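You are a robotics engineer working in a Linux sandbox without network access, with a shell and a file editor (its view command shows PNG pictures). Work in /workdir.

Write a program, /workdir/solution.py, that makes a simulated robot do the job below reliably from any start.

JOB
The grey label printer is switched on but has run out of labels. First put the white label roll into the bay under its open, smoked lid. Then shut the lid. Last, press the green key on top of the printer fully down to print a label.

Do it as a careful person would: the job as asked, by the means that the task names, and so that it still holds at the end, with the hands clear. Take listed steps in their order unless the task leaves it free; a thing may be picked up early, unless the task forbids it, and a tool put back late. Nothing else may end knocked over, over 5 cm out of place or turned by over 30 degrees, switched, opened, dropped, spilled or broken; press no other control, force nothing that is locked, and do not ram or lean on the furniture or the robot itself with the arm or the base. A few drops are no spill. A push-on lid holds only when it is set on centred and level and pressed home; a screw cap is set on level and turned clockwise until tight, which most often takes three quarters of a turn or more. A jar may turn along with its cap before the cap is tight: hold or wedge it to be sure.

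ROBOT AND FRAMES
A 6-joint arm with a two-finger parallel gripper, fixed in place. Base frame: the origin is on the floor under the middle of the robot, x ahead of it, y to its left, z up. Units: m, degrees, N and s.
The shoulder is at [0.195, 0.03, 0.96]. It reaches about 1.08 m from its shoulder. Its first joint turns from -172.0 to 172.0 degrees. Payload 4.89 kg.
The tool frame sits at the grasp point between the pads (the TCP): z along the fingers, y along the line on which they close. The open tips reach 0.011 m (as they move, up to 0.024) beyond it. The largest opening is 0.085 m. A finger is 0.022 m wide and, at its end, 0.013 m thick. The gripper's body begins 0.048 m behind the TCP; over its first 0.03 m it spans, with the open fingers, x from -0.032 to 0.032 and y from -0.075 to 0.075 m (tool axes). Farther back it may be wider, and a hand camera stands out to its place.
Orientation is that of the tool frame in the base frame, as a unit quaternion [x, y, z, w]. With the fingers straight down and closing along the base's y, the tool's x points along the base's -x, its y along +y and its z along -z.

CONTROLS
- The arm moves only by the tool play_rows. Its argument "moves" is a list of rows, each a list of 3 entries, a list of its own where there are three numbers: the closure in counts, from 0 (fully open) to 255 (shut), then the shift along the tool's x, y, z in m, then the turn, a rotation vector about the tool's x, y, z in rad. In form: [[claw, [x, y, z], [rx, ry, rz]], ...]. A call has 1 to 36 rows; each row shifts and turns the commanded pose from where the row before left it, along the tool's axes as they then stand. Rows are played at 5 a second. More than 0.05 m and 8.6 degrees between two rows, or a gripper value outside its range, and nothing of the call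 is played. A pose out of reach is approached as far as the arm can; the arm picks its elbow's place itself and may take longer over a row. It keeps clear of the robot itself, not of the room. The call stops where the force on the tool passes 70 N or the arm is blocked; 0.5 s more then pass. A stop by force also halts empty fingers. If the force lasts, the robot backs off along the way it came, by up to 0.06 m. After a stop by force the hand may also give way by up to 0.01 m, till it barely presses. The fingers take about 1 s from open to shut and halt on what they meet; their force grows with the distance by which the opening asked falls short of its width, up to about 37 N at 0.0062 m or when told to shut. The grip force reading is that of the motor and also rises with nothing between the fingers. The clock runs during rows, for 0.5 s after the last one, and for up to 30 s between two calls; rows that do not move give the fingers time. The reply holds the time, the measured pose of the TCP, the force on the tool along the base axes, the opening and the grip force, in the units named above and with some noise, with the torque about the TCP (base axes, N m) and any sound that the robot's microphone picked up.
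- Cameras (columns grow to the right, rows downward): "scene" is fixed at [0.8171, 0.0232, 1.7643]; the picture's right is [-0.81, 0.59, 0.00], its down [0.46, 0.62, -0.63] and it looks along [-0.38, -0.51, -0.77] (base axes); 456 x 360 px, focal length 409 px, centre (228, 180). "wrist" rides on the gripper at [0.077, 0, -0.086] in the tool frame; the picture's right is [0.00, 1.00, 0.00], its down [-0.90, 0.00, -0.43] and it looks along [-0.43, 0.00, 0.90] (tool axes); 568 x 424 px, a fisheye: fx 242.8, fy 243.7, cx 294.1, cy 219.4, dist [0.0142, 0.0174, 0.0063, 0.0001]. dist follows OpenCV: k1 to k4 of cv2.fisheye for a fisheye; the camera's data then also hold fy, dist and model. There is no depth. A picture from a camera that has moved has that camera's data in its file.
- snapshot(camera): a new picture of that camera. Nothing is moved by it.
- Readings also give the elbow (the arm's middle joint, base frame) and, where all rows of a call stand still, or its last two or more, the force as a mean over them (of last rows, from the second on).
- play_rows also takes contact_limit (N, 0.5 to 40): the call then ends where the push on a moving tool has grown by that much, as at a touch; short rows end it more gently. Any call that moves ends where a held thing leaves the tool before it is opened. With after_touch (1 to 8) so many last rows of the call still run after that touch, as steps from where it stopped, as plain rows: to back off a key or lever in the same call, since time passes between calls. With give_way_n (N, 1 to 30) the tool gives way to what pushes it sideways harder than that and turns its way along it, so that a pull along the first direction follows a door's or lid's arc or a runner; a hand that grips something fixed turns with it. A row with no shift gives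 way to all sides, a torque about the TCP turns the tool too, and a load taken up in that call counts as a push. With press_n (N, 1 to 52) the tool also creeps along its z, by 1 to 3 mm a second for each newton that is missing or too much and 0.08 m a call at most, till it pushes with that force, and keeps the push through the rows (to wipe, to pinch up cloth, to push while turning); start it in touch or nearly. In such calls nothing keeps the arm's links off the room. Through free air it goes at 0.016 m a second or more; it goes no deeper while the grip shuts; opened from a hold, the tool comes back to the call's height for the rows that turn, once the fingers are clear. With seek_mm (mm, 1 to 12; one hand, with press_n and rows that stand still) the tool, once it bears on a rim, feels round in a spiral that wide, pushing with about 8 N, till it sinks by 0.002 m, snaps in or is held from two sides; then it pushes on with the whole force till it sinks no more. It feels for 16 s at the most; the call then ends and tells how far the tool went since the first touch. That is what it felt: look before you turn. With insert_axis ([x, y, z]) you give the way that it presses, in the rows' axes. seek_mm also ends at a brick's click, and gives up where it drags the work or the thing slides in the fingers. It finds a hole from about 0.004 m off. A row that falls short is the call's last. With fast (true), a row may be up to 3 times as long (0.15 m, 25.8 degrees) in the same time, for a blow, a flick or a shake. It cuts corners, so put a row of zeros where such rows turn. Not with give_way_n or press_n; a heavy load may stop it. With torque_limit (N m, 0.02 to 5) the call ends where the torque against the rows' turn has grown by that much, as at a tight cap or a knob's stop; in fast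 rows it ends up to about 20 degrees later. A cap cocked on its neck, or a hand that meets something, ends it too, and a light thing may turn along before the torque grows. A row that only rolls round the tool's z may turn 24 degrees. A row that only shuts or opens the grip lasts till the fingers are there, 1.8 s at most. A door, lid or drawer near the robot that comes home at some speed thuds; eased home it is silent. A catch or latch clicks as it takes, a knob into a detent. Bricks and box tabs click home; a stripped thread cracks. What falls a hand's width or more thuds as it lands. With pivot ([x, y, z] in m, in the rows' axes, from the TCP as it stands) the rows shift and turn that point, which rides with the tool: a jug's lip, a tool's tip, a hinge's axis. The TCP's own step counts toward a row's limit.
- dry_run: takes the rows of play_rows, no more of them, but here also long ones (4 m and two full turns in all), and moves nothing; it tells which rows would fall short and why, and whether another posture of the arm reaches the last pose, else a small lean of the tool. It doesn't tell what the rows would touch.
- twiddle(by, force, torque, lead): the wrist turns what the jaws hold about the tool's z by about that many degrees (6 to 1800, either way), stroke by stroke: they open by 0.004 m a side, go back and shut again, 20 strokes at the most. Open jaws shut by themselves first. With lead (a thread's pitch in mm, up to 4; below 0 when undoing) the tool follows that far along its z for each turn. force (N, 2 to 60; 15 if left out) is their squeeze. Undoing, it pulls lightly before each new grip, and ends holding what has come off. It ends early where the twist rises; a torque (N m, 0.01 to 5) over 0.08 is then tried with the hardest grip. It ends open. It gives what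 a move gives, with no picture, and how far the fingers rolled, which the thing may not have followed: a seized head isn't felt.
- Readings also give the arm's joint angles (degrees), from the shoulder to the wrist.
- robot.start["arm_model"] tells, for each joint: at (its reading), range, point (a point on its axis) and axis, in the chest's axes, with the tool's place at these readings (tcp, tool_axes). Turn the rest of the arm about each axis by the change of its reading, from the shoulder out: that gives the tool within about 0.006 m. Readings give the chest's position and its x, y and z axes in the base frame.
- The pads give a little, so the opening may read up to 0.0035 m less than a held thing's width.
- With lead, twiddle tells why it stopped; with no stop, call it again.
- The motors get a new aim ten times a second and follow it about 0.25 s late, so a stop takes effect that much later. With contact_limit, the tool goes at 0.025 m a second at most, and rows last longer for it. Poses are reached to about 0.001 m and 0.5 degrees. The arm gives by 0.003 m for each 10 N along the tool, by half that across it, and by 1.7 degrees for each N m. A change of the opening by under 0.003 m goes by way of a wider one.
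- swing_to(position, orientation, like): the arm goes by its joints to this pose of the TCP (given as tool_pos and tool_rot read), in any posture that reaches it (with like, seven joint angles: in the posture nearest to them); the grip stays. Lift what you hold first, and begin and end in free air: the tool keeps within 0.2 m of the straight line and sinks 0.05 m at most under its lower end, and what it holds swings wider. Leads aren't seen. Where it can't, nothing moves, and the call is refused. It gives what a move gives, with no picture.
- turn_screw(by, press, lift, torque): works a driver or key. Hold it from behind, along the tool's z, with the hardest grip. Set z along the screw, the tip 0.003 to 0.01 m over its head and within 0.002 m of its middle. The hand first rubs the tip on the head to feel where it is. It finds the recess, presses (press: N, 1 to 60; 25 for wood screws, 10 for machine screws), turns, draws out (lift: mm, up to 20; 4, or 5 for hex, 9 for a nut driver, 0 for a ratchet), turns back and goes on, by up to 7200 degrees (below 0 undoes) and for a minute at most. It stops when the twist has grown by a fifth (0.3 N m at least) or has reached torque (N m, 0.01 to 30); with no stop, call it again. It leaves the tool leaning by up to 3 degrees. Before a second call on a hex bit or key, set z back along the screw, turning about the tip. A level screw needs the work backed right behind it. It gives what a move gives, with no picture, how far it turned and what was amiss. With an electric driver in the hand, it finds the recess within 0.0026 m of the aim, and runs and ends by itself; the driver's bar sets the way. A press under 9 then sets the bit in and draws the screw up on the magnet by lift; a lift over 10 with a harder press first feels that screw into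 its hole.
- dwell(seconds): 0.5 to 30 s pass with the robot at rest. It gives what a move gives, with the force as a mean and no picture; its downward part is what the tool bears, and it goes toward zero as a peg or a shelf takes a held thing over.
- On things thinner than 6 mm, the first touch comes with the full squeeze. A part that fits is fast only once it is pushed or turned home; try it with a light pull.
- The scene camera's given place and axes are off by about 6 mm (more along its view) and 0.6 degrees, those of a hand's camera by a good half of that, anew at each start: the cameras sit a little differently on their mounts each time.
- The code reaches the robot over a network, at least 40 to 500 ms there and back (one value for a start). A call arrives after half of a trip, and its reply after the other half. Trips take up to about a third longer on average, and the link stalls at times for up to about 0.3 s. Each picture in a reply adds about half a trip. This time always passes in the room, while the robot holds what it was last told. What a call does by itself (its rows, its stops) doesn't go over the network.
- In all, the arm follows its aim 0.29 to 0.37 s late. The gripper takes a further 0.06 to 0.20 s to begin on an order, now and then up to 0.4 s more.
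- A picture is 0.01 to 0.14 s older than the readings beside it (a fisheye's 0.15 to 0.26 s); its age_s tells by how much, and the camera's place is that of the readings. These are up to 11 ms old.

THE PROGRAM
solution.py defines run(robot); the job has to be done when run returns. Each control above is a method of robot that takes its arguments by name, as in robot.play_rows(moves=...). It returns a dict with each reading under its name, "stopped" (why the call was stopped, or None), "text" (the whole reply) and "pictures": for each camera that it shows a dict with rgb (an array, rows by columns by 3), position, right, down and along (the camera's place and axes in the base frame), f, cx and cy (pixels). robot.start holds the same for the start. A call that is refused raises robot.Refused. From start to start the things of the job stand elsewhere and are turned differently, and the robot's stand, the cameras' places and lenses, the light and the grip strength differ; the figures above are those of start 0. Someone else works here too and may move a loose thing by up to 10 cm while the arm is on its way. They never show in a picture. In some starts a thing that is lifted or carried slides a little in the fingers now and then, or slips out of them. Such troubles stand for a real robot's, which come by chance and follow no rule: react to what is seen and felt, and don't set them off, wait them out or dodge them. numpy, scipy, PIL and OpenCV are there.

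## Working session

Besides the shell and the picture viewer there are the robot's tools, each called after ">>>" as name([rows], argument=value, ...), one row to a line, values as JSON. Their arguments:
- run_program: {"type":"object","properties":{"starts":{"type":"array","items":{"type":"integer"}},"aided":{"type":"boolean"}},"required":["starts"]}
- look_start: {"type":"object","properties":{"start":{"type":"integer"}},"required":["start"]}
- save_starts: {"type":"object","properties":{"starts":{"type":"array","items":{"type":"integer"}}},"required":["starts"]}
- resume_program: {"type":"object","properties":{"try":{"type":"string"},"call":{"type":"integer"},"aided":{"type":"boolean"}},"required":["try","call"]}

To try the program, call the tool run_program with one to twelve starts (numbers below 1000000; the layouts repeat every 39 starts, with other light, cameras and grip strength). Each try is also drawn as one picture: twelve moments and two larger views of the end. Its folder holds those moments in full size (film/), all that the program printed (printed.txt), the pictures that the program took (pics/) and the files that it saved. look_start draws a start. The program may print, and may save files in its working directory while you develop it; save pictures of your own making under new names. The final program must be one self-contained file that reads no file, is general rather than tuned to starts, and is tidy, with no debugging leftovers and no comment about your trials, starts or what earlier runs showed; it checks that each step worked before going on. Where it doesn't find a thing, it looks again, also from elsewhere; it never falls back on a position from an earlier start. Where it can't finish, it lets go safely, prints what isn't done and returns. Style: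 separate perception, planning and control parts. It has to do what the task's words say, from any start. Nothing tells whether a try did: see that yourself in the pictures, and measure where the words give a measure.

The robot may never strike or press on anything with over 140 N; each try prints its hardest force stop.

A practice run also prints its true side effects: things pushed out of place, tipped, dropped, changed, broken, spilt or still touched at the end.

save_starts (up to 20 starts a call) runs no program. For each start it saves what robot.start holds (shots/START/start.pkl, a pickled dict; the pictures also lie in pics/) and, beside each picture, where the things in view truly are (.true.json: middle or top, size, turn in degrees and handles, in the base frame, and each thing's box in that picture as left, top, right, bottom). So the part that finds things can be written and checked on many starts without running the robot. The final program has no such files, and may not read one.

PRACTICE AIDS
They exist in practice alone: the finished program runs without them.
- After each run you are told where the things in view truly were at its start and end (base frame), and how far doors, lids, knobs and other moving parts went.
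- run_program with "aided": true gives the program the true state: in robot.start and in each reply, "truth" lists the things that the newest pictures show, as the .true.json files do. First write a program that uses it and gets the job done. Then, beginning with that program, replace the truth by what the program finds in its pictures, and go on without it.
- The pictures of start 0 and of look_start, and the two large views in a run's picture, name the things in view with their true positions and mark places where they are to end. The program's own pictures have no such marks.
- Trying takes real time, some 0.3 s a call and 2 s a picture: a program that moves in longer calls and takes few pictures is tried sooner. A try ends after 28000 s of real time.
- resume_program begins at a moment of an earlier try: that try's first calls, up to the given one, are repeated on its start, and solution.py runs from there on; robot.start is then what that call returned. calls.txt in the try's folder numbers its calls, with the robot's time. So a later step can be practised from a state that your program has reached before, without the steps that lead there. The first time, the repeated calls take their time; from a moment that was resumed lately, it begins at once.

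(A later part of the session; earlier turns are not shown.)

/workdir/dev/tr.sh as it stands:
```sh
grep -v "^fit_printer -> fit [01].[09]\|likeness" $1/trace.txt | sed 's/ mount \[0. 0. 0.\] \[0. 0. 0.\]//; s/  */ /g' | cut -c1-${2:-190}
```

>>> run_program(starts=[73,39])

```text
start 73: the program ran to its end; ended at 502 s after 220 calls; force stops 0; side effects: none; picture: runs/041_start73/film.png
truly, at the start (base frame, m): label roll middle [0.404, -0.388, 0.945], turned 96.0 degrees; label printer lid middle [0.453, -0.594, 1.048], turned to 95.0 degrees (shut 0.0, open 105.0); print key middle [0.341, -0.522, 1.0], slid to -0.0 (shut 0.0, open 0.002)
truly, at the end (base frame, m): label printer lid middle [0.416, -0.557, 1.003], turned to -0.0 degrees (shut 0.0, open 105.0); print key middle [0.341, -0.522, 1.0], slid to -0.0 (shut 0.0, open 0.002); label printer switch middle [0.375, -0.488, 1.004], slid to 0.012 (shut 0.0, open 0.012); label printer middle [0.378, -0.52, 0.959], turned -135.0 degrees; square sticky note pack middle [0.45, -0.721, 0.925], turned -102.0 degrees; square sticky note pack middle [0.355, -0.804, 0.925], turned -156.0 degrees; gel pen middle [0.627, -0.751, 0.991], turned -41.0 degrees; gel pen middle [0.607, -0.771, 0.991], turned 6.0 degrees; gel pen middle [0.666, -0.711, 0.991], turned -135.0 degrees; gel pen middle [0.567, -0.81, 0.991], turned 100.0 degrees; barcode reader switch middle [0.669, -0.396, 0.962], slid to 0.0 (shut 0.0, open 0.012); barcode reader middle [0.69, -0.484, 0.961], turned -135.0 degrees; gel pen middle [0.669, -0.754, 0.991], turned -166.0 degrees; gel pen middle [0.61, -0.813, 0.991], turned -25.0 degrees; square sticky note pack middle [0.495, -0.856, 0.925], turned -131.0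 degrees; small sticky note pack middle [0.203, -0.847, 0.925], turned -130.0 degrees
truly, parts that move: label printer lid turns from 0 (shut) to 105 (open) degrees: 95 at the start, -0 to 95.4 on the way, -0 at the end; print key slides from 0 (shut) to 2 (open) mm: -0 at the start, -0 to 2 on the way, -0 at the end; label printer switch slides from 0 (shut) to 12 (open) mm: 12 at the start, 12 to 12 on the way, 12 at the end; barcode reader switch slides from 0 (shut) to 12 (open) mm: 0 at the start, 0 to 0 on the way, 0 at the end; kitchen scale tare button slides from 0 (shut) to 2 (open) mm: -0 at the start, -0 to -0 on the way, -0 at the end
Setback: the roll slipped out of the fingers.
Setback: the roll slipped out of the fingers.
Setback: the roll slipped out of the fingers.
Done.

start 39: the program ran to its end; ended at 167 s after 80 calls; force stops 0; side effects: none; picture: runs/041_start39/film.png
truly, at the start (base frame, m): label roll middle [0.772, -0.34, 0.945], turned -163.0 degrees; roll bay top [0.52, -0.59, 0.932], turned -135.0 degrees; label printer lid middle [0.559, -0.629, 1.048], turned to 95.0 degrees (shut 0.0, open 105.0); print key middle [0.447, -0.557, 1.0], slid to -0.0 (shut 0.0, open 0.002); label printer switch middle [0.481, -0.523, 1.004], slid to 0.012 (shut 0.0, open 0.012); label printer middle [0.484, -0.555, 0.959], turned -135.0 degrees
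truly, at the end (base frame, m): label printer lid middle [0.522, -0.593, 1.003], turned to -0.0 degrees (shut 0.0, open 105.0); print key middle [0.447, -0.557, 1.0], slid to -0.0 (shut 0.0, open 0.002); label printer switch middle [0.481, -0.523, 1.004], slid to 0.012 (shut 0.0, open 0.012); label printer middle [0.484, -0.555, 0.959], turned -135.0 degrees; square sticky note pack middle [0.556, -0.756, 0.925], turned -102.0 degrees; pen cap middle [0.713, -0.806, 1.049], turned 6.0 degrees; pen cap middle [0.733, -0.786, 1.049], turned -41.0 degrees; pen cap middle [0.772, -0.747, 1.049], turned -135.0 degrees; square sticky note pack middle [0.461, -0.839, 0.925], turned -156.0 degrees; gel pen middle [0.733, -0.786, 0.991], turned -41.0 degrees; gel pen middle [0.713, -0.806, 0.991], turned 6.0 degrees; pen cap middle [0.755, -0.809, 1.049], turned -119.0 degrees; pen cap middle [0.775, -0.789, 1.049], turned -166.0 degrees; gel pen middle [0.772, -0.747, 0.991], turned -135.0 degrees; gel pen middle [0.673, -0.846, 0.991], turned 100.0 degrees; pen cap middle [0.795, -0.769, 1.049], turned 147.0 degrees
truly, parts that move: label printer lid turns from 0 (shut) to 105 (open) degrees: 95 at the start, -0 to 95 on the way, -0 at the end; print key slides from 0 (shut) to 2 (open) mm: -0 at the start, -0 to 2 on the way, -0 at the end; label printer switch slides from 0 (shut) to 12 (open) mm: 12 at the start, 12 to 12 on the way, 12 at the end; barcode reader switch slides from 0 (shut) to 12 (open) mm: 0 at the start, 0 to 0 on the way, 0 at the end; kitchen scale tare button slides from 0 (shut) to 2 (open) mm: -0 at the start, -0 to -0 on the way, -0 at the end; top drawer unit drawer slides from 0 (shut) to 445 (open) mm: 0 at the start, 0 to 0 on the way,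 0 at the end; second drawer unit drawer slides from 0 (shut) to 445 (open) mm: 0 at the start, 0 to 0 on the way, 0 at the end
Done.
```

```bash
cd /workdir; sh dev/tr.sh runs/041_start73 190 | grep "^swing\|^grasp\|^==\|confirm\|^!!\|stopped\|REFU\|track_roll\|on_printer\|n1 t\|held"
```

```text
== measure_printer
swing [-77.3 51.9 0. 2.3 234.3 -90. 64.3] [-77.2 50.9 0. 4.2 235.4 -90.2 64.3]
swing [-77.3 39.5 0. 16.8 200.4 -54. 36. ] [-77.2 40. 0. 15.6 200.1 -54.3 36.1]
swing [-77.3 27.1 0. 31.4 166.6 -18. 7.6] [-77.3 27.8 0. 30.1 166.5 -18.4 8. ]
swing [-77.3 14.8 0. 45.9 132.7 18. -20.7] [-77.4 14.9 0. 46. 133.5 17.7 -20.1]
swing [-77.3 2.4 0. 60.5 98.9 54. -49. ] [-77.4 2.3 0. 60.5 98.8 53.8 -49.3]
swing [-77.3 -10. 0. 75. 65. 90. -77.3] [-77.5 -10.2 0. 75.2 65.2 89.8 -77.4]
== load_roll
== find_roll
track_roll -> pose [ 402.8 -388. 946.3] yaw 95.2 (0.1s)
confirm_roll -> pose [ 402.7 -388.5 946.2] yaw 95.1 (0.4s)
== reach_for
grasp [-113.1 -73.3 52.7] h50 l8 xz0.1 gap63 w43 roll [-110.2 -75.7 26. ] (2.3s)
 play n1 t94 at [-116.8 -71.3 125.7] h51 l8 err [-0.9 0.8 0.7] F[-0.2 -0.2 0.2] gap63.0 
track_roll -> pose [ 402.8 -388.5 946.3] yaw 95.3 (0.1s)
grasp [-113.3 -73.2 52.8] h50 l8 xz0.1 gap63 w43 roll [-110.4 -75.5 26.1] (2.0s)
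track_roll -> pose [ 403.1 -388.7 946.3] yaw 95.3 (0.1s)
 play n1 t108 at [-113. -74.3 53.2] h51 l8 err [-1. 0.7 0.4] F[0.3 0.7 0.3] gap43.1 
 play n9 t110 at [-116.2 -72. 121.1] h51 l8 err [-1.9 0.8 -3.9] F[ 0. 0.3 -0.2] gap0.0 stopped in row 8: the held thing left the tool; the commande 
!! load_roll the roll slipped out of the fingers
== get_clear
== load_roll
 play n1 t118 at [-123.8 -65.9 195.2] h51 l8 err [ 0.1 -0.1 0. ] F[-0.4 -0.4 0.6] gap85.3 
== find_roll
track_roll -> pose [ 404. -387.7 946.3] yaw 95.0 (0.1s)
confirm_roll -> pose [ 404. -388.2 946.2] yaw 94.9 (0.4s)
== reach_for
grasp [-114.5 -72.7 52.7] h50 l8 xz0.1 gap63 w43 roll [-111.6 -75.1 26. ] (2.1s)
 play n1 t158 at [-118.6 -69.8 125.8] h50 l8 err [0.1 0.4 0.8] F[ 0. -0.5 -1.2] gap63.1 
track_roll -> pose [ 404.3 -388.4 946.3] yaw 94.9 (0.1s)
grasp [-114.6 -72.3 52.8] h50 l8 xz0.1 gap63 w43 roll [-111.7 -74.7 26.1] (2.1s)
track_roll -> pose [ 404.4 -388.3 946.4] yaw 94.9 (0.1s)
 play n1 t172 at [-114.5 -71.3 52.8] h50 l8 err [ 0.6 -0.8 -0. ] F[ 0.2 -0.5 -0.6] gap42.8 
 play n9 t174 at [-118.3 -69.4 125.1] h50 l8 err [-0.1 0.1 0.1] F[0.3 0.7 0.7] gap0.0 stopped in row 9: the held thing left the tool; the commande 
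!! load_roll the roll slipped out of the fingers
== get_clear
== load_roll
 play n1 t183 at [-125.7 -63.9 194.7] h50 l8 err [ 0.1 -0.1 0. ] F[-0.4 0.4 -1. ] gap84.8 
== find_roll
track_roll -> pose [ 408.7 -387.3 946.2] yaw 93.4 (0.1s)
confirm_roll -> pose [ 408.6 -387.3 946.2] yaw 93.4 (0.5s)
== reach_for
grasp [-118.2 -69.9 52.7] h49 l8 xz0.1 gap63 w43 roll [-115.4 -72.4 26. ] (2.3s)
 play n1 t225 at [-121.7 -65.9 124.8] h49 l8 err [ 0.5 -0.6 -0.2] F[-0.1 0. 0.9] gap63.2 
track_roll -> pose [ 408.7 -387.6 946.3] yaw 93.3 (0.1s)
grasp [-118.1 -69.6 52.8] h49 l8 xz0.1 gap63 w43 roll [-115.3 -72. 26.1] (2.4s)
track_roll -> pose [ 408.8 -387.6 946.3] yaw 93.4 (0.1s)
 play n1 t239 at [-118.8 -69.2 51.9] h49 l8 err [ 0.7 0.3 -0.9] F[ 0. 0.5 -0.4] gap42.7 
== put_roll_into_bay
 play n16 t248 at [-13.3 35.8 167.1] h5 l1 err [ 0.9 18. 2.1] F[ 0.1 0.5 -0.1] gap0.0 stopped in row 13: the held thing left the tool; the command thud 
!! put_roll_into_bay the roll slipped out of the fingers
!! load_roll the roll slipped out of the fingers
== get_clear
== load_roll
 play n1 t255 at [-14.8 35.4 193.7] h5 l1 err [0. 0. 0.] F[ 0.1 0.7 -0.1] gap84.9 
== find_roll
search_roll_on_printer -> [[0.61, pose [ 346.7 -518. 1026.7] yaw 134.1], [0.51, pose [ 345.9 -518.9 1025.9] yaw 134.0], [0.51, pose [ 361.7 -505. 1023.7] yaw 44.5]] (12.2s)
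track_roll -> pose [ 435.3 -459.4 946.2] yaw 29.8 (0.1s)
confirm_roll -> pose [ 435.1 -459.3 946.2] yaw 29.8 (0.6s)
== reach_for
grasp [-95.3 0.8 36.6] h75 l16 xz0.3 gap72 w52 roll [-83.3 -2.4 26. ] (2.9s)
 play n1 t315 at [-104.9 3. 123. ] h75 l16 err [-0. 0.5 0.1] F[ 0.8 -0.6 0. ] gap72.0 
track_roll -> pose [ 435.3 -459.8 946.7] yaw 29.6 (0.1s)
grasp [-95.1 1.3 37.1] h75 l16 xz0.3 gap72 w52 roll [-83.2 -1.9 26.5] (2.9s)
track_roll -> pose [ 435.6 -459.7 947. ] yaw 29.5 (0.1s)
 play n1 t331 at [-94.7 1.7 38.1] h75 l16 err [-0.1 -0.5 1. ] F[ 0. -0.4 -0.4] gap50.8 
== lay_down
 play n22 {'contact_limit': 2} t354 at [-151.3 68.1 38.2] h-165 l16 err [-0.6 -0.3 8.6] F[ 0.3 -0.5 0.8] gap50.8 stopped in row 19: the force on the tool changed by as much 
 play n1 t356 at [-151.3 68.1 38.2] h-165 l16 err [0. 0. 0.] F[-0.3 0.4 0.3] gap65.1 
 play n1 t361 at [-150.4 59.9 142.8] h-165 l16 err [ 1.3 -0. 0.2] F[-0.7 0.1 -0.2] gap85.1 
== find_roll
track_roll -> pose [ 542.1 -467.3 946.2] yaw 148.9 (0.1s)
confirm_roll -> pose [ 542. -467.4 946.2] yaw 149.3 (0.5s)
== reach_for
grasp [-144.8 80.8 53. ] h-76 l0 xz0.0 gap53 w43 roll [-153.5 78.5 26. ] (2.0s)
 play n1 t407 at [-145.7 81.6 124.9] h-76 l0 err [ 1.2 0. -0.5] F[1.3 0.1 0.2] gap53.1 
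track_roll -> pose [ 541.8 -467.3 946.5] yaw 149.4 (0.1s)
grasp [-144.8 80.6 53.4] h-75 l0 xz0.0 gap53 w43 roll [-153.5 78.3 26.4] (2.1s)
track_roll -> pose [ 542. -467.2 946.7] yaw 149.5 (0.1s)
 play n1 t421 at [-144.4 80.5 52.5] h-76 l0 err [-0.3 -0.2 -0.8] F[ 0.2 -0.4 0.5] gap43.3 
== put_roll_into_bay
held_roll -> pose [ 409.7 -553.1 1055.6] yaw -135.9 (0.1s)
 play n28 {'contact_limit': 3} t440 at [ 0.1 57.8 90.9] h0 l0 err [ 0.4 -0.5 5.9] F[0.6 0.1 1. ] gap42.5 stopped in row 28: the force on the tool changed by as much 
 play n1 t442 at [-0. 57.9 91. ] h0 l0 err [0.1 0. 0.1] F[-0.2 0.4 0.4] gap45.5 
 play n1 t447 at [ 0.3 57.4 165.3] h-0 l0 err [-0.1 -0.4 0.3] F[-0.3 -0.2 -0.1] gap85.0 
== shut_lid
== swing_lid
 play n1 t456 at [ -1. 45.1 211.6] h-0 l0 err [-0.1 1. -0.8] F[ 0.1 0.3 -0.7] gap0.0 
 play n9 {'contact_limit': 6} t471 at [ 0.1 39.8 109.4] h-0 l0 err [-0.4 0.3 5.5] F[ 1. -0.5 0.3] gap0.0 stopped in row 9: the force on the tool changed by as much a click 
 play n1 t476 at [ -0. 39.3 139.6] h-0 l0 err [0. 0. 0.] F[-0.1 -0.7 -0.1] gap85.2 
== press_key
 play n1 t482 at [ -0.4 45.4 212.7] h0 l0 err [-0.4 0.4 0.3] F[-0.3 -0.3 -0.4] gap0.1 
== finish
 play n1 t502 at [ 0.6 37.9 224.2] h0 l0 err [-0.2 -1.2 0.3] F[-0.2 0. -0.2] gap84.9 
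```

>>> run_program(starts=[401,402,403,404,405,406,407,408,409,410,411,412])

```text
start 401: the program ran to its end; ended at 451 s after 229 calls; force stops 0; side effects: none; picture: runs/042_start401/film.png
truly, at the start (base frame, m): label roll middle [0.549, -0.289, 0.945], turned -56.0 degrees; label printer lid middle [0.559, -0.559, 1.048], turned to 95.0 degrees (shut 0.0, open 105.0); print key middle [0.447, -0.486, 1.0], slid to -0.0 (shut 0.0, open 0.002); label printer switch middle [0.481, -0.452, 1.004], slid to 0.012 (shut 0.0, open 0.012)
truly, at the end (base frame, m): label printer lid middle [0.522, -0.522, 1.003], turned to -0.0 degrees (shut 0.0, open 105.0); print key middle [0.447, -0.486, 1.0], slid to -0.0 (shut 0.0, open 0.002); label printer switch middle [0.481, -0.452, 1.004], slid to 0.012 (shut 0.0, open 0.012); label printer middle [0.484, -0.484, 0.959], turned -135.0 degrees; square sticky note pack middle [0.556, -0.685, 0.925], turned -102.0 degrees; pen cap middle [0.733, -0.716, 1.049], turned -41.0 degrees; square sticky note pack middle [0.461, -0.768, 0.925], turned -156.0 degrees; gel pen middle [0.733, -0.715, 0.991], turned -41.0 degrees; gel pen middle [0.713, -0.735, 0.991], turned 6.0 degrees; gel pen middle [0.772, -0.676, 0.991], turned -135.0 degrees; gel pen middle [0.673, -0.775, 0.991], turned 100.0 degrees; barcode reader switch middle [0.775, -0.36, 0.962], slid to 0.0 (shut 0.0, open 0.012); barcode reader middle [0.796, -0.449, 0.961], turned -135.0 degrees; gel pen middle [0.775, -0.718, 0.991], turned -166.0 degrees; gel pen middle [0.716, -0.778, 0.991], turned -25.0 degrees; gel pen middle [0.795, -0.698, 0.991], turned 147.0 degrees
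truly, parts that move: label printer lid turns from 0 (shut) to 105 (open) degrees: 95 at the start, -0 to 95 on the way, -0 at the end; print key slides from 0 (shut) to 2 (open) mm: -0 at the start, -0 to 2 on the way, -0 at the end; label printer switch slides from 0 (shut) to 12 (open) mm: 12 at the start, 12 to 12 on the way, 12 at the end; barcode reader switch slides from 0 (shut) to 12 (open) mm: 0 at the start, 0 to 0 on the way, 0 at the end; kitchen scale tare button slides from 0 (shut) to 2 (open) mm: -0 at the start, -0 to -0 on the way, -0 at the end
Setback: the roll slipped out of the fingers.
Setback: the roll slipped out of the fingers.
Setback: the roll slipped out of the fingers.
Setback: the roll slipped out of the fingers.
Setback: the roll slipped out of the fingers.
Setback: the roll slipped out of the fingers.
Done.

start 402: the program ran to its end; ended at 219 s after 107 calls; force stops 0; side effects: none; picture: runs/042_start402/film.png
truly, at the start (base frame, m): label roll middle [0.6, -0.11, 0.945], turned 73.0 degrees; roll bay top [0.484, -0.484, 0.932], turned -135.0 degrees; label printer lid middle [0.523, -0.523, 1.048], turned to 95.0 degrees (shut 0.0, open 105.0); print key middle [0.412, -0.451, 1.0], slid to -0.0 (shut 0.0, open 0.002); label printer switch middle [0.445, -0.417, 1.004], slid to 0.012 (shut 0.0, open 0.012); label printer middle [0.449, -0.449, 0.959], turned -135.0 degrees
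truly, at the end (base frame, m): label printer lid middle [0.487, -0.487, 1.003], turned to -0.0 degrees (shut 0.0, open 105.0); print key middle [0.412, -0.451, 1.0], slid to -0.0 (shut 0.0, open 0.002); label printer switch middle [0.445, -0.417, 1.004], slid to 0.012 (shut 0.0, open 0.012); label printer middle [0.449, -0.449, 0.959], turned -135.0 degrees; square sticky note pack middle [0.521, -0.65, 0.925], turned -102.0 degrees; square sticky note pack middle [0.425, -0.733, 0.925], turned -156.0 degrees; gel pen middle [0.697, -0.68, 0.991], turned -41.0 degrees; gel pen middle [0.677, -0.7, 0.991], turned 6.0 degrees; gel pen middle [0.737, -0.641, 0.991], turned -135.0 degrees; gel pen middle [0.638, -0.74, 0.991], turned 100.0 degrees; barcode reader switch middle [0.74, -0.325, 0.962], slid to 0.0 (shut 0.0, open 0.012); barcode reader middle [0.76, -0.414, 0.961], turned -135.0 degrees; square sticky note pack middle [0.566, -0.785, 0.925], turned -131.0 degrees; small sticky note pack middle [0.274, -0.776, 0.925], turned -130.0 degrees; square sticky note pack middle [0.351, -0.833, 0.925], turned -118.0 degrees; pen stand middle [0.747, -0.75, 1.032], turned -135.0 degrees
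truly, parts that move: label printer lid turns from 0 (shut) to 105 (open) degrees: 95 at the start, -0 to 95 on the way, -0 at the end; print key slides from 0 (shut) to 2 (open) mm: -0 at the start, -0 to 2 on the way, -0 at the end; label printer switch slides from 0 (shut) to 12 (open) mm: 12 at the start, 12 to 12 on the way, 12 at the end; barcode reader switch slides from 0 (shut) to 12 (open) mm: 0 at the start, 0 to 0 on the way, 0 at the end; kitchen scale tare button slides from 0 (shut) to 2 (open) mm: -0 at the start, -0 to -0 on the way, -0 at the end
Setback: the roll slipped out of the fingers.
Done.

start 403: the program ran to its end; ended at 152 s after 74 calls; force stops 0; side effects: none; picture: runs/042_start403/film.png
truly, at the start (base frame, m): label roll middle [0.484, -0.201, 0.945], turned -168.0 degrees; roll bay top [0.449, -0.52, 0.932], turned -135.0 degrees; label printer lid middle [0.488, -0.559, 1.048], turned to 95.0 degrees (shut 0.0, open 105.0); print key middle [0.376, -0.486, 1.0], slid to -0.0 (shut 0.0, open 0.002); label printer switch middle [0.41, -0.452, 1.004], slid to 0.012 (shut 0.0, open 0.012); label printer middle [0.414, -0.484, 0.959], turned -135.0 degrees; barcode reader switch middle [0.704, -0.36, 0.962], slid to 0.0 (shut 0.0, open 0.012)
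truly, at the end (base frame, m): label printer lid middle [0.451, -0.522, 1.003], turned to -0.0 degrees (shut 0.0, open 105.0); print key middle [0.376, -0.486, 1.0], slid to -0.0 (shut 0.0, open 0.002); label printer switch middle [0.41, -0.453, 1.004], slid to 0.012 (shut 0.0, open 0.012); label printer middle [0.414, -0.484, 0.959], turned -135.0 degrees; square sticky note pack middle [0.485, -0.685, 0.925], turned -102.0 degrees; pen cap middle [0.643, -0.735, 1.049], turned 6.0 degrees; pen cap middle [0.662, -0.716, 1.049], turned -41.0 degrees; pen cap middle [0.701, -0.676, 1.049], turned -135.0 degrees; pen cap middle [0.603, -0.775, 1.049], turned 100.0 degrees; square sticky note pack middle [0.39, -0.768, 0.925], turned -156.0 degrees; gel pen middle [0.662, -0.715, 0.991], turned -41.0 degrees; gel pen middle [0.642, -0.735, 0.991], turned 6.0 degrees; pen cap middle [0.684, -0.738, 1.049], turned -119.0 degrees; pen cap middle [0.665, -0.758, 1.049], turned -72.0 degrees; pen cap middle [0.704, -0.718, 1.049], turned -166.0 degrees; gel pen middle [0.702, -0.676, 0.991], turned -135.0 degrees
truly, parts that move: label printer lid turns from 0 (shut) to 105 (open) degrees: 95 at the start, -0 to 95.1 on the way, -0 at the end; print key slides from 0 (shut) to 2 (open) mm: -0 at the start, -0 to 2 on the way, -0 at the end; label printer switch slides from 0 (shut) to 12 (open) mm: 12 at the start, 12 to 12 on the way, 12 at the end; barcode reader switch slides from 0 (shut) to 12 (open) mm: 0 at the start, 0 to 0 on the way, 0 at the end; kitchen scale tare button slides from 0 (shut) to 2 (open) mm: -0 at the start, -0 to -0 on the way, -0 at the end; top drawer unit drawer slides from 0 (shut) to 445 (open) mm: 0 at the start, 0 to 0 on the way,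 0 at the end
Done.

start 404: the program ran to its end; ended at 231 s after 121 calls; force stops 0; side effects: none; picture: runs/042_start404/film.png
truly, at the start (base frame, m): label roll middle [0.56, -0.386, 0.945], turned 80.0 degrees; roll bay top [0.449, -0.52, 0.932], turned -135.0 degrees; label printer lid middle [0.488, -0.559, 1.048], turned to 95.0 degrees (shut 0.0, open 105.0); print key middle [0.376, -0.486, 1.0], slid to -0.0 (shut 0.0, open 0.002); label printer switch middle [0.41, -0.452, 1.004], slid to 0.012 (shut 0.0, open 0.012); label printer middle [0.414, -0.484, 0.959], turned -135.0 degrees; barcode reader switch middle [0.704, -0.36, 0.962], slid to 0.0 (shut 0.0, open 0.012); barcode reader middle [0.725, -0.449, 0.961], turned -135.0 degrees
truly, at the end (base frame, m): label printer lid middle [0.451, -0.522, 1.003], turned to -0.0 degrees (shut 0.0, open 105.0); print key middle [0.376, -0.486, 1.0], slid to -0.0 (shut 0.0, open 0.002); label printer switch middle [0.41, -0.452, 1.004], slid to 0.012 (shut 0.0, open 0.012); label printer middle [0.414, -0.484, 0.959], turned -135.0 degrees; square sticky note pack middle [0.485, -0.685, 0.925], turned -102.0 degrees; pen cap middle [0.643, -0.735, 1.049], turned 6.0 degrees; pen cap middle [0.662, -0.716, 1.049], turned -41.0 degrees; pen cap middle [0.701, -0.676, 1.049], turned -135.0 degrees; pen cap middle [0.603, -0.775, 1.049], turned 100.0 degrees; square sticky note pack middle [0.39, -0.768, 0.925], turned -156.0 degrees; gel pen middle [0.662, -0.715, 0.991], turned -41.0 degrees; gel pen middle [0.642, -0.735, 0.991], turned 6.0 degrees; pen cap middle [0.684, -0.738, 1.049], turned -119.0 degrees; pen cap middle [0.665, -0.758, 1.049], turned -72.0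 degrees; pen cap middle [0.704, -0.718, 1.049], turned -166.0 degrees; pen cap middle [0.645, -0.778, 1.049], turned -25.0 degrees
truly, parts that move: label printer lid turns from 0 (shut) to 105 (open) degrees: 95 at the start, -0 to 95 on the way, -0 at the end; print key slides from 0 (shut) to 2 (open) mm: -0 at the start, -0 to 2 on the way, -0 at the end; label printer switch slides from 0 (shut) to 12 (open) mm: 12 at the start, 12 to 12 on the way, 12 at the end; barcode reader switch slides from 0 (shut) to 12 (open) mm: 0 at the start, 0 to 0 on the way, 0 at the end; kitchen scale tare button slides from 0 (shut) to 2 (open) mm: -0 at the start, -0 to -0 on the way, -0 at the end
Done.

start 405: the program ran to its end; ended at 166 s after 85 calls; force stops 0; side effects: none; picture: runs/042_start405/film.png
truly, at the start (base frame, m): label roll middle [0.532, -0.13, 0.945], turned -11.0 degrees; roll bay top [0.449, -0.52, 0.932], turned -135.0 degrees; label printer lid middle [0.488, -0.559, 1.048], turned to 95.0 degrees (shut 0.0, open 105.0); print key middle [0.376, -0.486, 1.0], slid to -0.0 (shut 0.0, open 0.002)
truly, at the end (base frame, m): label printer lid middle [0.452, -0.522, 1.003], turned to -0.0 degrees (shut 0.0, open 105.0); print key middle [0.376, -0.486, 1.0], slid to -0.0 (shut 0.0, open 0.002); label printer switch middle [0.41, -0.452, 1.004], slid to 0.012 (shut 0.0, open 0.012); label printer middle [0.414, -0.484, 0.959], turned -135.0 degrees; square sticky note pack middle [0.485, -0.685, 0.925], turned -102.0 degrees; pen cap middle [0.701, -0.676, 1.049], turned -135.0 degrees; square sticky note pack middle [0.39, -0.768, 0.925], turned -156.0 degrees; gel pen middle [0.662, -0.715, 0.991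], turned -41.0 degrees; gel pen middle [0.642, -0.735, 0.991], turned 6.0 degrees; gel pen middle [0.702, -0.676, 0.991], turned -135.0 degrees; gel pen middle [0.603, -0.775, 0.991], turned 100.0 degrees; pen cap middle [0.724, -0.698, 1.049], turned 147.0 degrees; barcode reader switch middle [0.704, -0.36, 0.962], slid to 0.0 (shut 0.0, open 0.012); barcode reader middle [0.725, -0.449, 0.961], turned -135.0 degrees; gel pen middle [0.704, -0.718, 0.991], turned -166.0 degrees; gel pen middle [0.645, -0.778, 0.991], turned -25.0 degrees
truly, parts that move: label printer lid turns from 0 (shut) to 105 (open) degrees: 95 at the start, -0 to 95 on the way, -0 at the end; print key slides from 0 (shut) to 2 (open) mm: -0 at the start, -0 to 2 on the way, -0 at the end; label printer switch slides from 0 (shut) to 12 (open) mm: 12 at the start, 12 to 12 on the way, 12 at the end; barcode reader switch slides from 0 (shut) to 12 (open) mm: 0 at the start, 0 to 0 on the way, 0 at the end; kitchen scale tare button slides from 0 (shut) to 2 (open) mm: -0 at the start, -0 to -0 on the way, -0 at the end; top drawer unit drawer slides from 0 (shut) to 445 (open) mm: 0 at the start, 0 to 0 on the way, 0 at the end
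Done.

start 406: the program ran to its end; ended at 742 s after 327 calls; force stops 0; side effects: none; picture: runs/042_start406/film.png
truly, at the start (base frame, m): label roll middle [0.668, -0.236, 0.945], turned -49.0 degrees; label printer lid middle [0.488, -0.559, 1.048], turned to 95.0 degrees (shut 0.0, open 105.0); print key middle [0.376, -0.486, 1.0], slid to -0.0 (shut 0.0, open 0.002); label printer switch middle [0.41, -0.452, 1.004], slid to 0.012 (shut 0.0, open 0.012); label printer middle [0.414, -0.484, 0.959], turned -135.0 degrees; square sticky note pack middle [0.485, -0.685, 0.925], turned -102.0 degrees
truly, at the end (base frame, m): label printer lid middle [0.452, -0.522, 1.003], turned to -0.0 degrees (shut 0.0, open 105.0); print key middle [0.376, -0.486, 1.0], slid to -0.0 (shut 0.0, open 0.002); label printer switch middle [0.41, -0.452, 1.004], slid to 0.012 (shut 0.0, open 0.012); label printer middle [0.414, -0.484, 0.959], turned -135.0 degrees; square sticky note pack middle [0.485, -0.685, 0.925], turned -102.0 degrees; square sticky note pack middle [0.39, -0.768, 0.925], turned -156.0 degrees; gel pen middle [0.662, -0.715, 0.991], turned -41.0 degrees; gel pen middle [0.642, -0.735, 0.991], turned 6.0 degrees; gel pen middle [0.702, -0.676, 0.991], turned -135.0 degrees; gel pen middle [0.603, -0.775, 0.991], turned 100.0 degrees; barcode reader switch middle [0.704, -0.36, 0.962], slid to 0.0 (shut 0.0, open 0.012); barcode reader middle [0.725, -0.449, 0.961], turned -135.0 degrees; gel pen middle [0.704, -0.718, 0.991], turned -166.0 degrees; gel pen middle [0.645, -0.778, 0.991], turned -25.0 degrees; gel pen middle [0.724, -0.698, 0.991], turned 147.0 degrees; gel pen middle [0.625, -0.797, 0.991], turned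 22.0 degrees
truly, parts that move: label printer lid turns from 0 (shut) to 105 (open) degrees: 95 at the start, -0 to 95 on the way, -0 at the end; print key slides from 0 (shut) to 2 (open) mm: -0 at the start, -0 to 2 on the way, -0 at the end; label printer switch slides from 0 (shut) to 12 (open) mm: 12 at the start, 12 to 12 on the way, 12 at the end; barcode reader switch slides from 0 (shut) to 12 (open) mm: 0 at the start, 0 to 0 on the way, 0 at the end; kitchen scale tare button slides from 0 (shut) to 2 (open) mm: -0 at the start, -0 to -0 on the way, -0 at the end
Setback: the roll slipped out of the fingers.
Setback: the roll slipped out of the fingers.
Setback: the roll slipped out of the fingers.
Setback: the roll slipped out of the fingers.
Setback: the roll slipped out of the fingers.
Setback: the roll slipped out of the fingers.
Setback: the roll slipped out of the fingers.
Done.

start 407: the program ran to its end; ended at 178 s after 83 calls; force stops 0; side effects: none; picture: runs/042_start407/film.png
truly, at the start (base frame, m): label roll middle [0.587, -0.485, 0.945], turned 144.0 degrees; label printer lid middle [0.523, -0.665, 1.048], turned to 95.0 degrees (shut 0.0, open 105.0); print key middle [0.412, -0.592, 1.0], slid to -0.0 (shut 0.0, open 0.002); label printer switch middle [0.446, -0.559, 1.004], slid to 0.012 (shut 0.0, open 0.012); barcode reader switch middle [0.74, -0.467, 0.962], slid to 0.0 (shut 0.0, open 0.012); label printer middle [0.449, -0.59, 0.959], turned -135.0 degrees
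truly, at the end (base frame, m): label printer lid middle [0.487, -0.628, 1.003], turned to -0.0 degrees (shut 0.0, open 105.0); print key middle [0.412, -0.593, 1.0], slid to -0.0 (shut 0.0, open 0.002); label printer switch middle [0.446, -0.559, 1.004], slid to 0.012 (shut 0.0, open 0.012); label printer middle [0.449, -0.59, 0.959], turned -135.0 degrees; square sticky note pack middle [0.521, -0.791, 0.925], turned -102.0 degrees; pen cap middle [0.678, -0.841, 1.049], turned 6.0 degrees; square sticky note pack middle [0.426, -0.874, 0.925], turned -156.0 degrees; gel pen middle [0.697, -0.822, 0.991], turned -41.0 degrees; gel pen middle [0.678, -0.841, 0.991], turned 6.0 degrees; gel pen middle [0.737, -0.782, 0.991], turned -135.0 degrees; gel pen middle [0.638, -0.881, 0.991], turned 100.0 degrees; barcode reader switch middle [0.74, -0.467, 0.962], slid to 0.0 (shut 0.0, open 0.012); barcode reader middle [0.76, -0.555, 0.961], turned -135.0 degrees; gel pen middle [0.74, -0.824, 0.991], turned -166.0 degrees; gel pen middle [0.68, -0.884, 0.991], turned -25.0 degrees; gel pen middle [0.76, -0.805, 0.991], turned 147.0 degrees
truly, parts that move: label printer lid turns from 0 (shut) to 105 (open) degrees: 95 at the start, -0 to 95.1 on the way, -0 at the end; print key slides from 0 (shut) to 2 (open) mm: -0 at the start, -0 to 2 on the way, -0 at the end; label printer switch slides from 0 (shut) to 12 (open) mm: 12 at the start, 12 to 12 on the way, 12 at the end; barcode reader switch slides from 0 (shut) to 12 (open) mm: 0 at the start, 0 to 0 on the way, 0 at the end; kitchen scale tare button slides from 0 (shut) to 2 (open) mm: -0 at the start, -0 to -0 on the way, -0 at the end
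Done.

start 408: the program ran to its end; ended at 175 s after 90 calls; force stops 0; side effects: none; picture: runs/042_start408/film.png
truly, at the start (base frame, m): label roll middle [0.632, -0.14, 0.945], turned -86.0 degrees; roll bay top [0.484, -0.484, 0.932], turned -135.0 degrees; label printer lid middle [0.523, -0.523, 1.048], turned to 95.0 degrees (shut 0.0, open 105.0); print key middle [0.412, -0.451, 1.0], slid to -0.0 (shut 0.0, open 0.002); label printer switch middle [0.446, -0.417, 1.004], slid to 0.012 (shut 0.0, open 0.012); label printer middle [0.449, -0.449, 0.959], turned -135.0 degrees; barcode reader switch middle [0.74, -0.325, 0.962], slid to 0.0 (shut 0.0, open 0.012)
truly, at the end (base frame, m): label printer lid middle [0.487, -0.487, 1.003], turned to -0.0 degrees (shut 0.0, open 105.0); print key middle [0.412, -0.451, 1.0], slid to -0.0 (shut 0.0, open 0.002); label printer switch middle [0.446, -0.417, 1.004], slid to 0.012 (shut 0.0, open 0.012); label printer middle [0.449, -0.449, 0.959], turned -135.0 degrees; square sticky note pack middle [0.521, -0.65, 0.925], turned -102.0 degrees; square sticky note pack middle [0.425, -0.733, 0.925], turned -156.0 degrees; gel pen middle [0.697, -0.68, 0.991], turned -41.0 degrees; gel pen middle [0.678, -0.7, 0.991], turned 6.0 degrees; gel pen middle [0.737, -0.641, 0.991], turned -135.0 degrees; gel pen middle [0.638, -0.74, 0.991], turned 100.0 degrees; barcode reader switch middle [0.74, -0.325, 0.962], slid to 0.0 (shut 0.0, open 0.012); barcode reader middle [0.76, -0.414, 0.961], turned -135.0 degrees; gel pen middle [0.74, -0.683, 0.991], turned -166.0 degrees; gel pen middle [0.68, -0.742, 0.991], turned -25.0 degrees; square sticky note pack middle [0.566, -0.785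, 0.925], turned -131.0 degrees; small sticky note pack middle [0.274, -0.776, 0.925], turned -130.0 degrees
truly, parts that move: label printer lid turns from 0 (shut) to 105 (open) degrees: 95 at the start, -0 to 95 on the way, -0 at the end; print key slides from 0 (shut) to 2 (open) mm: -0 at the start, -0 to 2 on the way, -0 at the end; label printer switch slides from 0 (shut) to 12 (open) mm: 12 at the start, 12 to 12 on the way, 12 at the end; barcode reader switch slides from 0 (shut) to 12 (open) mm: 0 at the start, 0 to 0 on the way, 0 at the end; kitchen scale tare button slides from 0 (shut) to 2 (open) mm: -0 at the start, -0 to -0 on the way, -0 at the end
Done.

start 409: the program ran to its end; ended at 90 s after 38 calls; force stops 0; side effects: none; picture: runs/042_start409/film.png
truly, at the start (base frame, m): label roll middle [0.604, -0.602, 0.945], turned -14.0 degrees; roll bay top [0.449, -0.59, 0.932], turned -135.0 degrees; label printer lid middle [0.488, -0.629, 1.048], turned to 95.0 degrees (shut 0.0, open 105.0); print key middle [0.376, -0.557, 1.0], slid to -0.0 (shut 0.0, open 0.002)
truly, at the end (base frame, m): label roll middle [0.604, -0.602, 0.945], turned -14.0 degrees; roll bay top [0.449, -0.59, 0.932], turned -135.0 degrees; label printer lid middle [0.488, -0.629, 1.048], turned to 95.0 degrees (shut 0.0, open 105.0); print key middle [0.376, -0.557, 1.0], slid to -0.0 (shut 0.0, open 0.002); label printer switch middle [0.41, -0.523, 1.004], slid to 0.012 (shut 0.0, open 0.012); label printer middle [0.414, -0.555, 0.959], turned -135.0 degrees; square sticky note pack middle [0.485, -0.756, 0.925], turned -102.0 degrees; square sticky note pack middle [0.39, -0.839, 0.925], turned -156.0 degrees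; gel pen middle [0.662, -0.786, 0.991], turned -41.0 degrees; gel pen middle [0.642, -0.806, 0.991], turned 6.0 degrees; gel pen middle [0.701, -0.747, 0.991], turned -135.0 degrees; gel pen middle [0.602, -0.846, 0.991], turned 100.0 degrees; barcode reader switch middle [0.704, -0.431, 0.962], slid to 0.0 (shut 0.0, open 0.012); barcode reader middle [0.725, -0.52, 0.961], turned -135.0 degrees; square sticky note pack middle [0.53, -0.891, 0.925], turned -131.0 degrees; small sticky note pack middle [0.238, -0.882, 0.925], turned -130.0 degrees
truly, parts that move: label printer lid turns from 0 (shut) to 105 (open) degrees: 95 at the start, 95 to 95 on the way, 95 at the end; print key slides from 0 (shut) to 2 (open) mm: -0 at the start, -0 to -0 on the way, -0 at the end; label printer switch slides from 0 (shut) to 12 (open) mm: 12 at the start, 12 to 12 on the way, 12 at the end; barcode reader switch slides from 0 (shut) to 12 (open) mm: 0 at the start, 0 to 0 on the way, 0 at the end
Setback: the printer was not where it was expected.
Setback: the printer was not where it was expected.
Setback: the printer was not where it was expected.
Setback: the printer was not where it was expected.
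Not done: find the printer; put the roll into the bay; shut the lid; press the print key.

start 410: the program ran to its end; ended at 154 s after 77 calls; force stops 0; side effects: none; picture: runs/042_start410/film.png
truly, at the start (base frame, m): label roll middle [0.54, -0.187, 0.945], turned 124.0 degrees; label printer lid middle [0.559, -0.559, 1.048], turned to 95.0 degrees (shut 0.0, open 105.0); print key middle [0.447, -0.486, 1.0], slid to -0.0 (shut 0.0, open 0.002); label printer switch middle [0.481, -0.452, 1.004], slid to 0.012 (shut 0.0, open 0.012)
truly, at the end (base frame, m): label printer lid middle [0.522, -0.522, 1.003], turned to -0.0 degrees (shut 0.0, open 105.0); print key middle [0.447, -0.486, 1.0], slid to -0.0 (shut 0.0, open 0.002); label printer switch middle [0.481, -0.453, 1.004], slid to 0.012 (shut 0.0, open 0.012); label printer middle [0.484, -0.484, 0.959], turned -135.0 degrees; square sticky note pack middle [0.556, -0.685, 0.925], turned -102.0 degrees; pen cap middle [0.713, -0.735, 1.049], turned 6.0 degrees; pen cap middle [0.733, -0.716, 1.049], turned -41.0 degrees; square sticky note pack middle [0.461, -0.768, 0.925], turned -156.0 degrees; gel pen middle [0.733, -0.715, 0.991], turned -41.0 degrees; gel pen middle [0.713, -0.735, 0.991], turned 6.0 degrees; gel pen middle [0.772, -0.676, 0.991], turned -135.0 degrees; gel pen middle [0.673, -0.775, 0.991], turned 100.0 degrees; barcode reader switch middle [0.775, -0.36, 0.962], slid to 0.0 (shut 0.0, open 0.012); barcode reader middle [0.796, -0.449, 0.961], turned -135.0 degrees; gel pen middle [0.775, -0.718, 0.991], turned -166.0 degrees; gel pen middle [0.716, -0.778, 0.991], turned -25.0 degrees
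truly, parts that move: label printer lid turns from 0 (shut) to 105 (open) degrees: 95 at the start, -0 to 95.1 on the way, -0 at the end; print key slides from 0 (shut) to 2 (open) mm: -0 at the start, -0 to 2 on the way, -0 at the end; label printer switch slides from 0 (shut) to 12 (open) mm: 12 at the start, 12 to 12 on the way, 12 at the end; barcode reader switch slides from 0 (shut) to 12 (open) mm: 0 at the start, 0 to 0 on the way, 0 at the end; kitchen scale tare button slides from 0 (shut) to 2 (open) mm: -0 at the start, -0 to -0 on the way, -0 at the end
Done.

start 411: the program ran to its end; ended at 233 s after 106 calls; force stops 0; side effects: none; picture: runs/042_start411/film.png
truly, at the start (base frame, m): label roll middle [0.511, -0.163, 0.945], turned 165.0 degrees; roll bay top [0.484, -0.484, 0.932], turned -135.0 degrees; label printer lid middle [0.523, -0.523, 1.048], turned to 95.0 degrees (shut 0.0, open 105.0); print key middle [0.412, -0.451, 1.0], slid to -0.0 (shut 0.0, open 0.002); label printer switch middle [0.446, -0.417, 1.004], slid to 0.012 (shut 0.0, open 0.012); label printer middle [0.449, -0.449, 0.959], turned -135.0 degrees
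truly, at the end (base frame, m): label printer lid middle [0.487, -0.487, 1.003], turned to -0.0 degrees (shut 0.0, open 105.0); print key middle [0.412, -0.451, 1.0], slid to -0.0 (shut 0.0, open 0.002); label printer switch middle [0.446, -0.417, 1.004], slid to 0.012 (shut 0.0, open 0.012); label printer middle [0.449, -0.449, 0.959], turned -135.0 degrees; square sticky note pack middle [0.521, -0.65, 0.925], turned -102.0 degrees; pen cap middle [0.678, -0.7, 1.049], turned 6.0 degrees; pen cap middle [0.698, -0.68, 1.049], turned -41.0 degrees; pen cap middle [0.737, -0.641, 1.049], turned -135.0 degrees; pen cap middle [0.638, -0.739, 1.049], turned 100.0 degrees; square sticky note pack middle [0.425, -0.733, 0.925], turned -156.0 degrees; gel pen middle [0.697, -0.68, 0.991], turned -41.0 degrees; gel pen middle [0.678, -0.7, 0.991], turned 6.0 degrees; gel pen middle [0.737, -0.641, 0.991], turned -135.0 degrees; gel pen middle [0.638, -0.74, 0.991], turned 100.0 degrees; barcode reader switch middle [0.74, -0.325, 0.962], slid to 0.0 (shut 0.0, open 0.012); barcode reader middle [0.76, -0.414, 0.961], turned -135.0 degrees
truly, parts that move: label printer lid turns from 0 (shut) to 105 (open) degrees: 95 at the start, -0 to 95 on the way, -0 at the end; print key slides from 0 (shut) to 2 (open) mm: -0 at the start, -0 to 2 on the way, -0 at the end; label printer switch slides from 0 (shut) to 12 (open) mm: 12 at the start, 12 to 12 on the way, 12 at the end; barcode reader switch slides from 0 (shut) to 12 (open) mm: 0 at the start, 0 to 0 on the way, 0 at the end; kitchen scale tare button slides from 0 (shut) to 2 (open) mm: -0 at the start, -0 to -0 on the way, -0 at the end
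Setback: the fingers did not shut on the roll.
Done.

start 412: the program ran to its end; ended at 174 s after 89 calls; force stops 0; side effects: none; picture: runs/042_start412/film.png
truly, at the start (base frame, m): label roll middle [0.64, -0.108, 0.945], turned 17.0 degrees; label printer lid middle [0.523, -0.523, 1.048], turned to 95.0 degrees (shut 0.0, open 105.0); print key middle [0.412, -0.451, 1.0], slid to -0.0 (shut 0.0, open 0.002)
truly, at the end (base frame, m): label printer lid middle [0.487, -0.487, 1.003], turned to -0.0 degrees (shut 0.0, open 105.0); print key middle [0.412, -0.451, 1.0], slid to -0.0 (shut 0.0, open 0.002); label printer switch middle [0.446, -0.417, 1.004], slid to 0.012 (shut 0.0, open 0.012); label printer middle [0.449, -0.449, 0.959], turned -135.0 degrees; square sticky note pack middle [0.521, -0.65, 0.925], turned -102.0 degrees; square sticky note pack middle [0.425, -0.733, 0.925], turned -156.0 degrees; gel pen middle [0.697, -0.68, 0.991], turned -41.0 degrees; gel pen middle [0.678, -0.7, 0.991], turned 6.0 degrees; gel pen middle [0.737, -0.641, 0.991], turned -135.0 degrees; gel pen middle [0.638, -0.74, 0.991], turned 100.0 degrees; barcode reader switch middle [0.74, -0.325, 0.962], slid to 0.0 (shut 0.0, open 0.012); barcode reader middle [0.76, -0.414, 0.961], turned -135.0 degrees; gel pen middle [0.74, -0.683, 0.991], turned -166.0 degrees; gel pen middle [0.68, -0.742, 0.991], turned -25.0 degrees; gel pen middle [0.76, -0.663, 0.991], turned 147.0 degrees; gel pen middle [0.661, -0.762, 0.991], turned 22.0 degrees
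truly, parts that move: label printer lid turns from 0 (shut) to 105 (open) degrees: 95 at the start, -0 to 95 on the way, -0 at the end; print key slides from 0 (shut) to 2 (open) mm: -0 at the start, -0 to 2 on the way, -0 at the end; label printer switch slides from 0 (shut) to 12 (open) mm: 12 at the start, 12 to 12 on the way, 12 at the end; barcode reader switch slides from 0 (shut) to 12 (open) mm: 0 at the start, 0 to 0 on the way, 0 at the end; kitchen scale tare button slides from 0 (shut) to 2 (open) mm: -0 at the start, -0 to -0 on the way, -0 at the end
Done.
```

```bash
cd /workdir; sh dev/tr.sh runs/042_start409 150 | grep -v "^route\|play" | head -24; python3 - <<'E'
from PIL import Image
import glob
n=sorted(glob.glob('runs/042_start409/pics/*wrist.png'))[:6]
W=Image.new('RGB',(568*3,424*2))
for i,k in enumerate(n): W.paste(Image.open(k),(568*(i%3),424*(i//3)))
W.save('dev/t.png'); print(n)
E
```

```text
== measure_printer
fit_printer -> fit 0.46 n127 [ 390.4 -532.8 920. ] (0.0s)
fit_printer -> fit 0.41 n130 [ 469.8 -610.7 920. ] (0.0s)
search_printer -> printer [ 414.2 -555. 920. ] -45.0 (4.6s)
fit_printer -> fit 0.89 n226 [ 417.6 -560.9 920. ] (0.1s)
fit_printer -> fit 0.79 n197 [ 419.2 -554. 920. ] (0.1s)
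fit_printer -> fit 0.79 n197 [ 419.3 -554. 920. ] (0.0s)
fit_printer -> fit 0.50 n184 [ 473.9 -608.7 920. ] (0.0s)
fit_printer -> fit 0.53 n189 [ 453.8 -588.6 920. ] (0.0s)
search_printer -> None (0.7s)
fit_printer -> fit 0.42 n129 [ 386.6 -526. 920. ] (0.0s)
fit_printer -> fit 0.60 n125 [574.3 -95.9 920. ] (0.0s)
search_printer -> printer [ 414.2 -555. 920. ] -45.0 (4.1s)
!! measure_printer the printer was not where it was expected
== get_clear
== measure_printer
fit_printer -> fit 0.87 n226 [ 417.8 -561.2 920. ] (0.1s)
fit_printer -> fit 0.79 n197 [ 418.9 -554.2 920. ] (0.1s)
fit_printer -> fit 0.79 n196 [ 419. -554.3 920. ] (0.0s)
fit_printer -> fit 0.48 n183 [ 473.5 -608.8 920. ] (0.0s)
fit_printer -> fit 0.49 n190 [ 443.4 -578.7 920. ] (0.0s)
search_printer -> None (0.8s)
fit_printer -> fit 0.42 n129 [ 386.6 -525.9 920. ] (0.0s)
fit_printer -> fit 0.62 n125 [574.4 -95.9 920. ] (0.0s)
['runs/042_start409/pics/000_wrist.png', 'runs/042_start409/pics/004_wrist.png', 'runs/042_start409/pics/008_wrist.png', 'runs/042_start409/pics/016_wrist.png', 'runs/042_start409/pics/020_wrist.png', 'runs/042_start409/pics/028_wrist.png']
```

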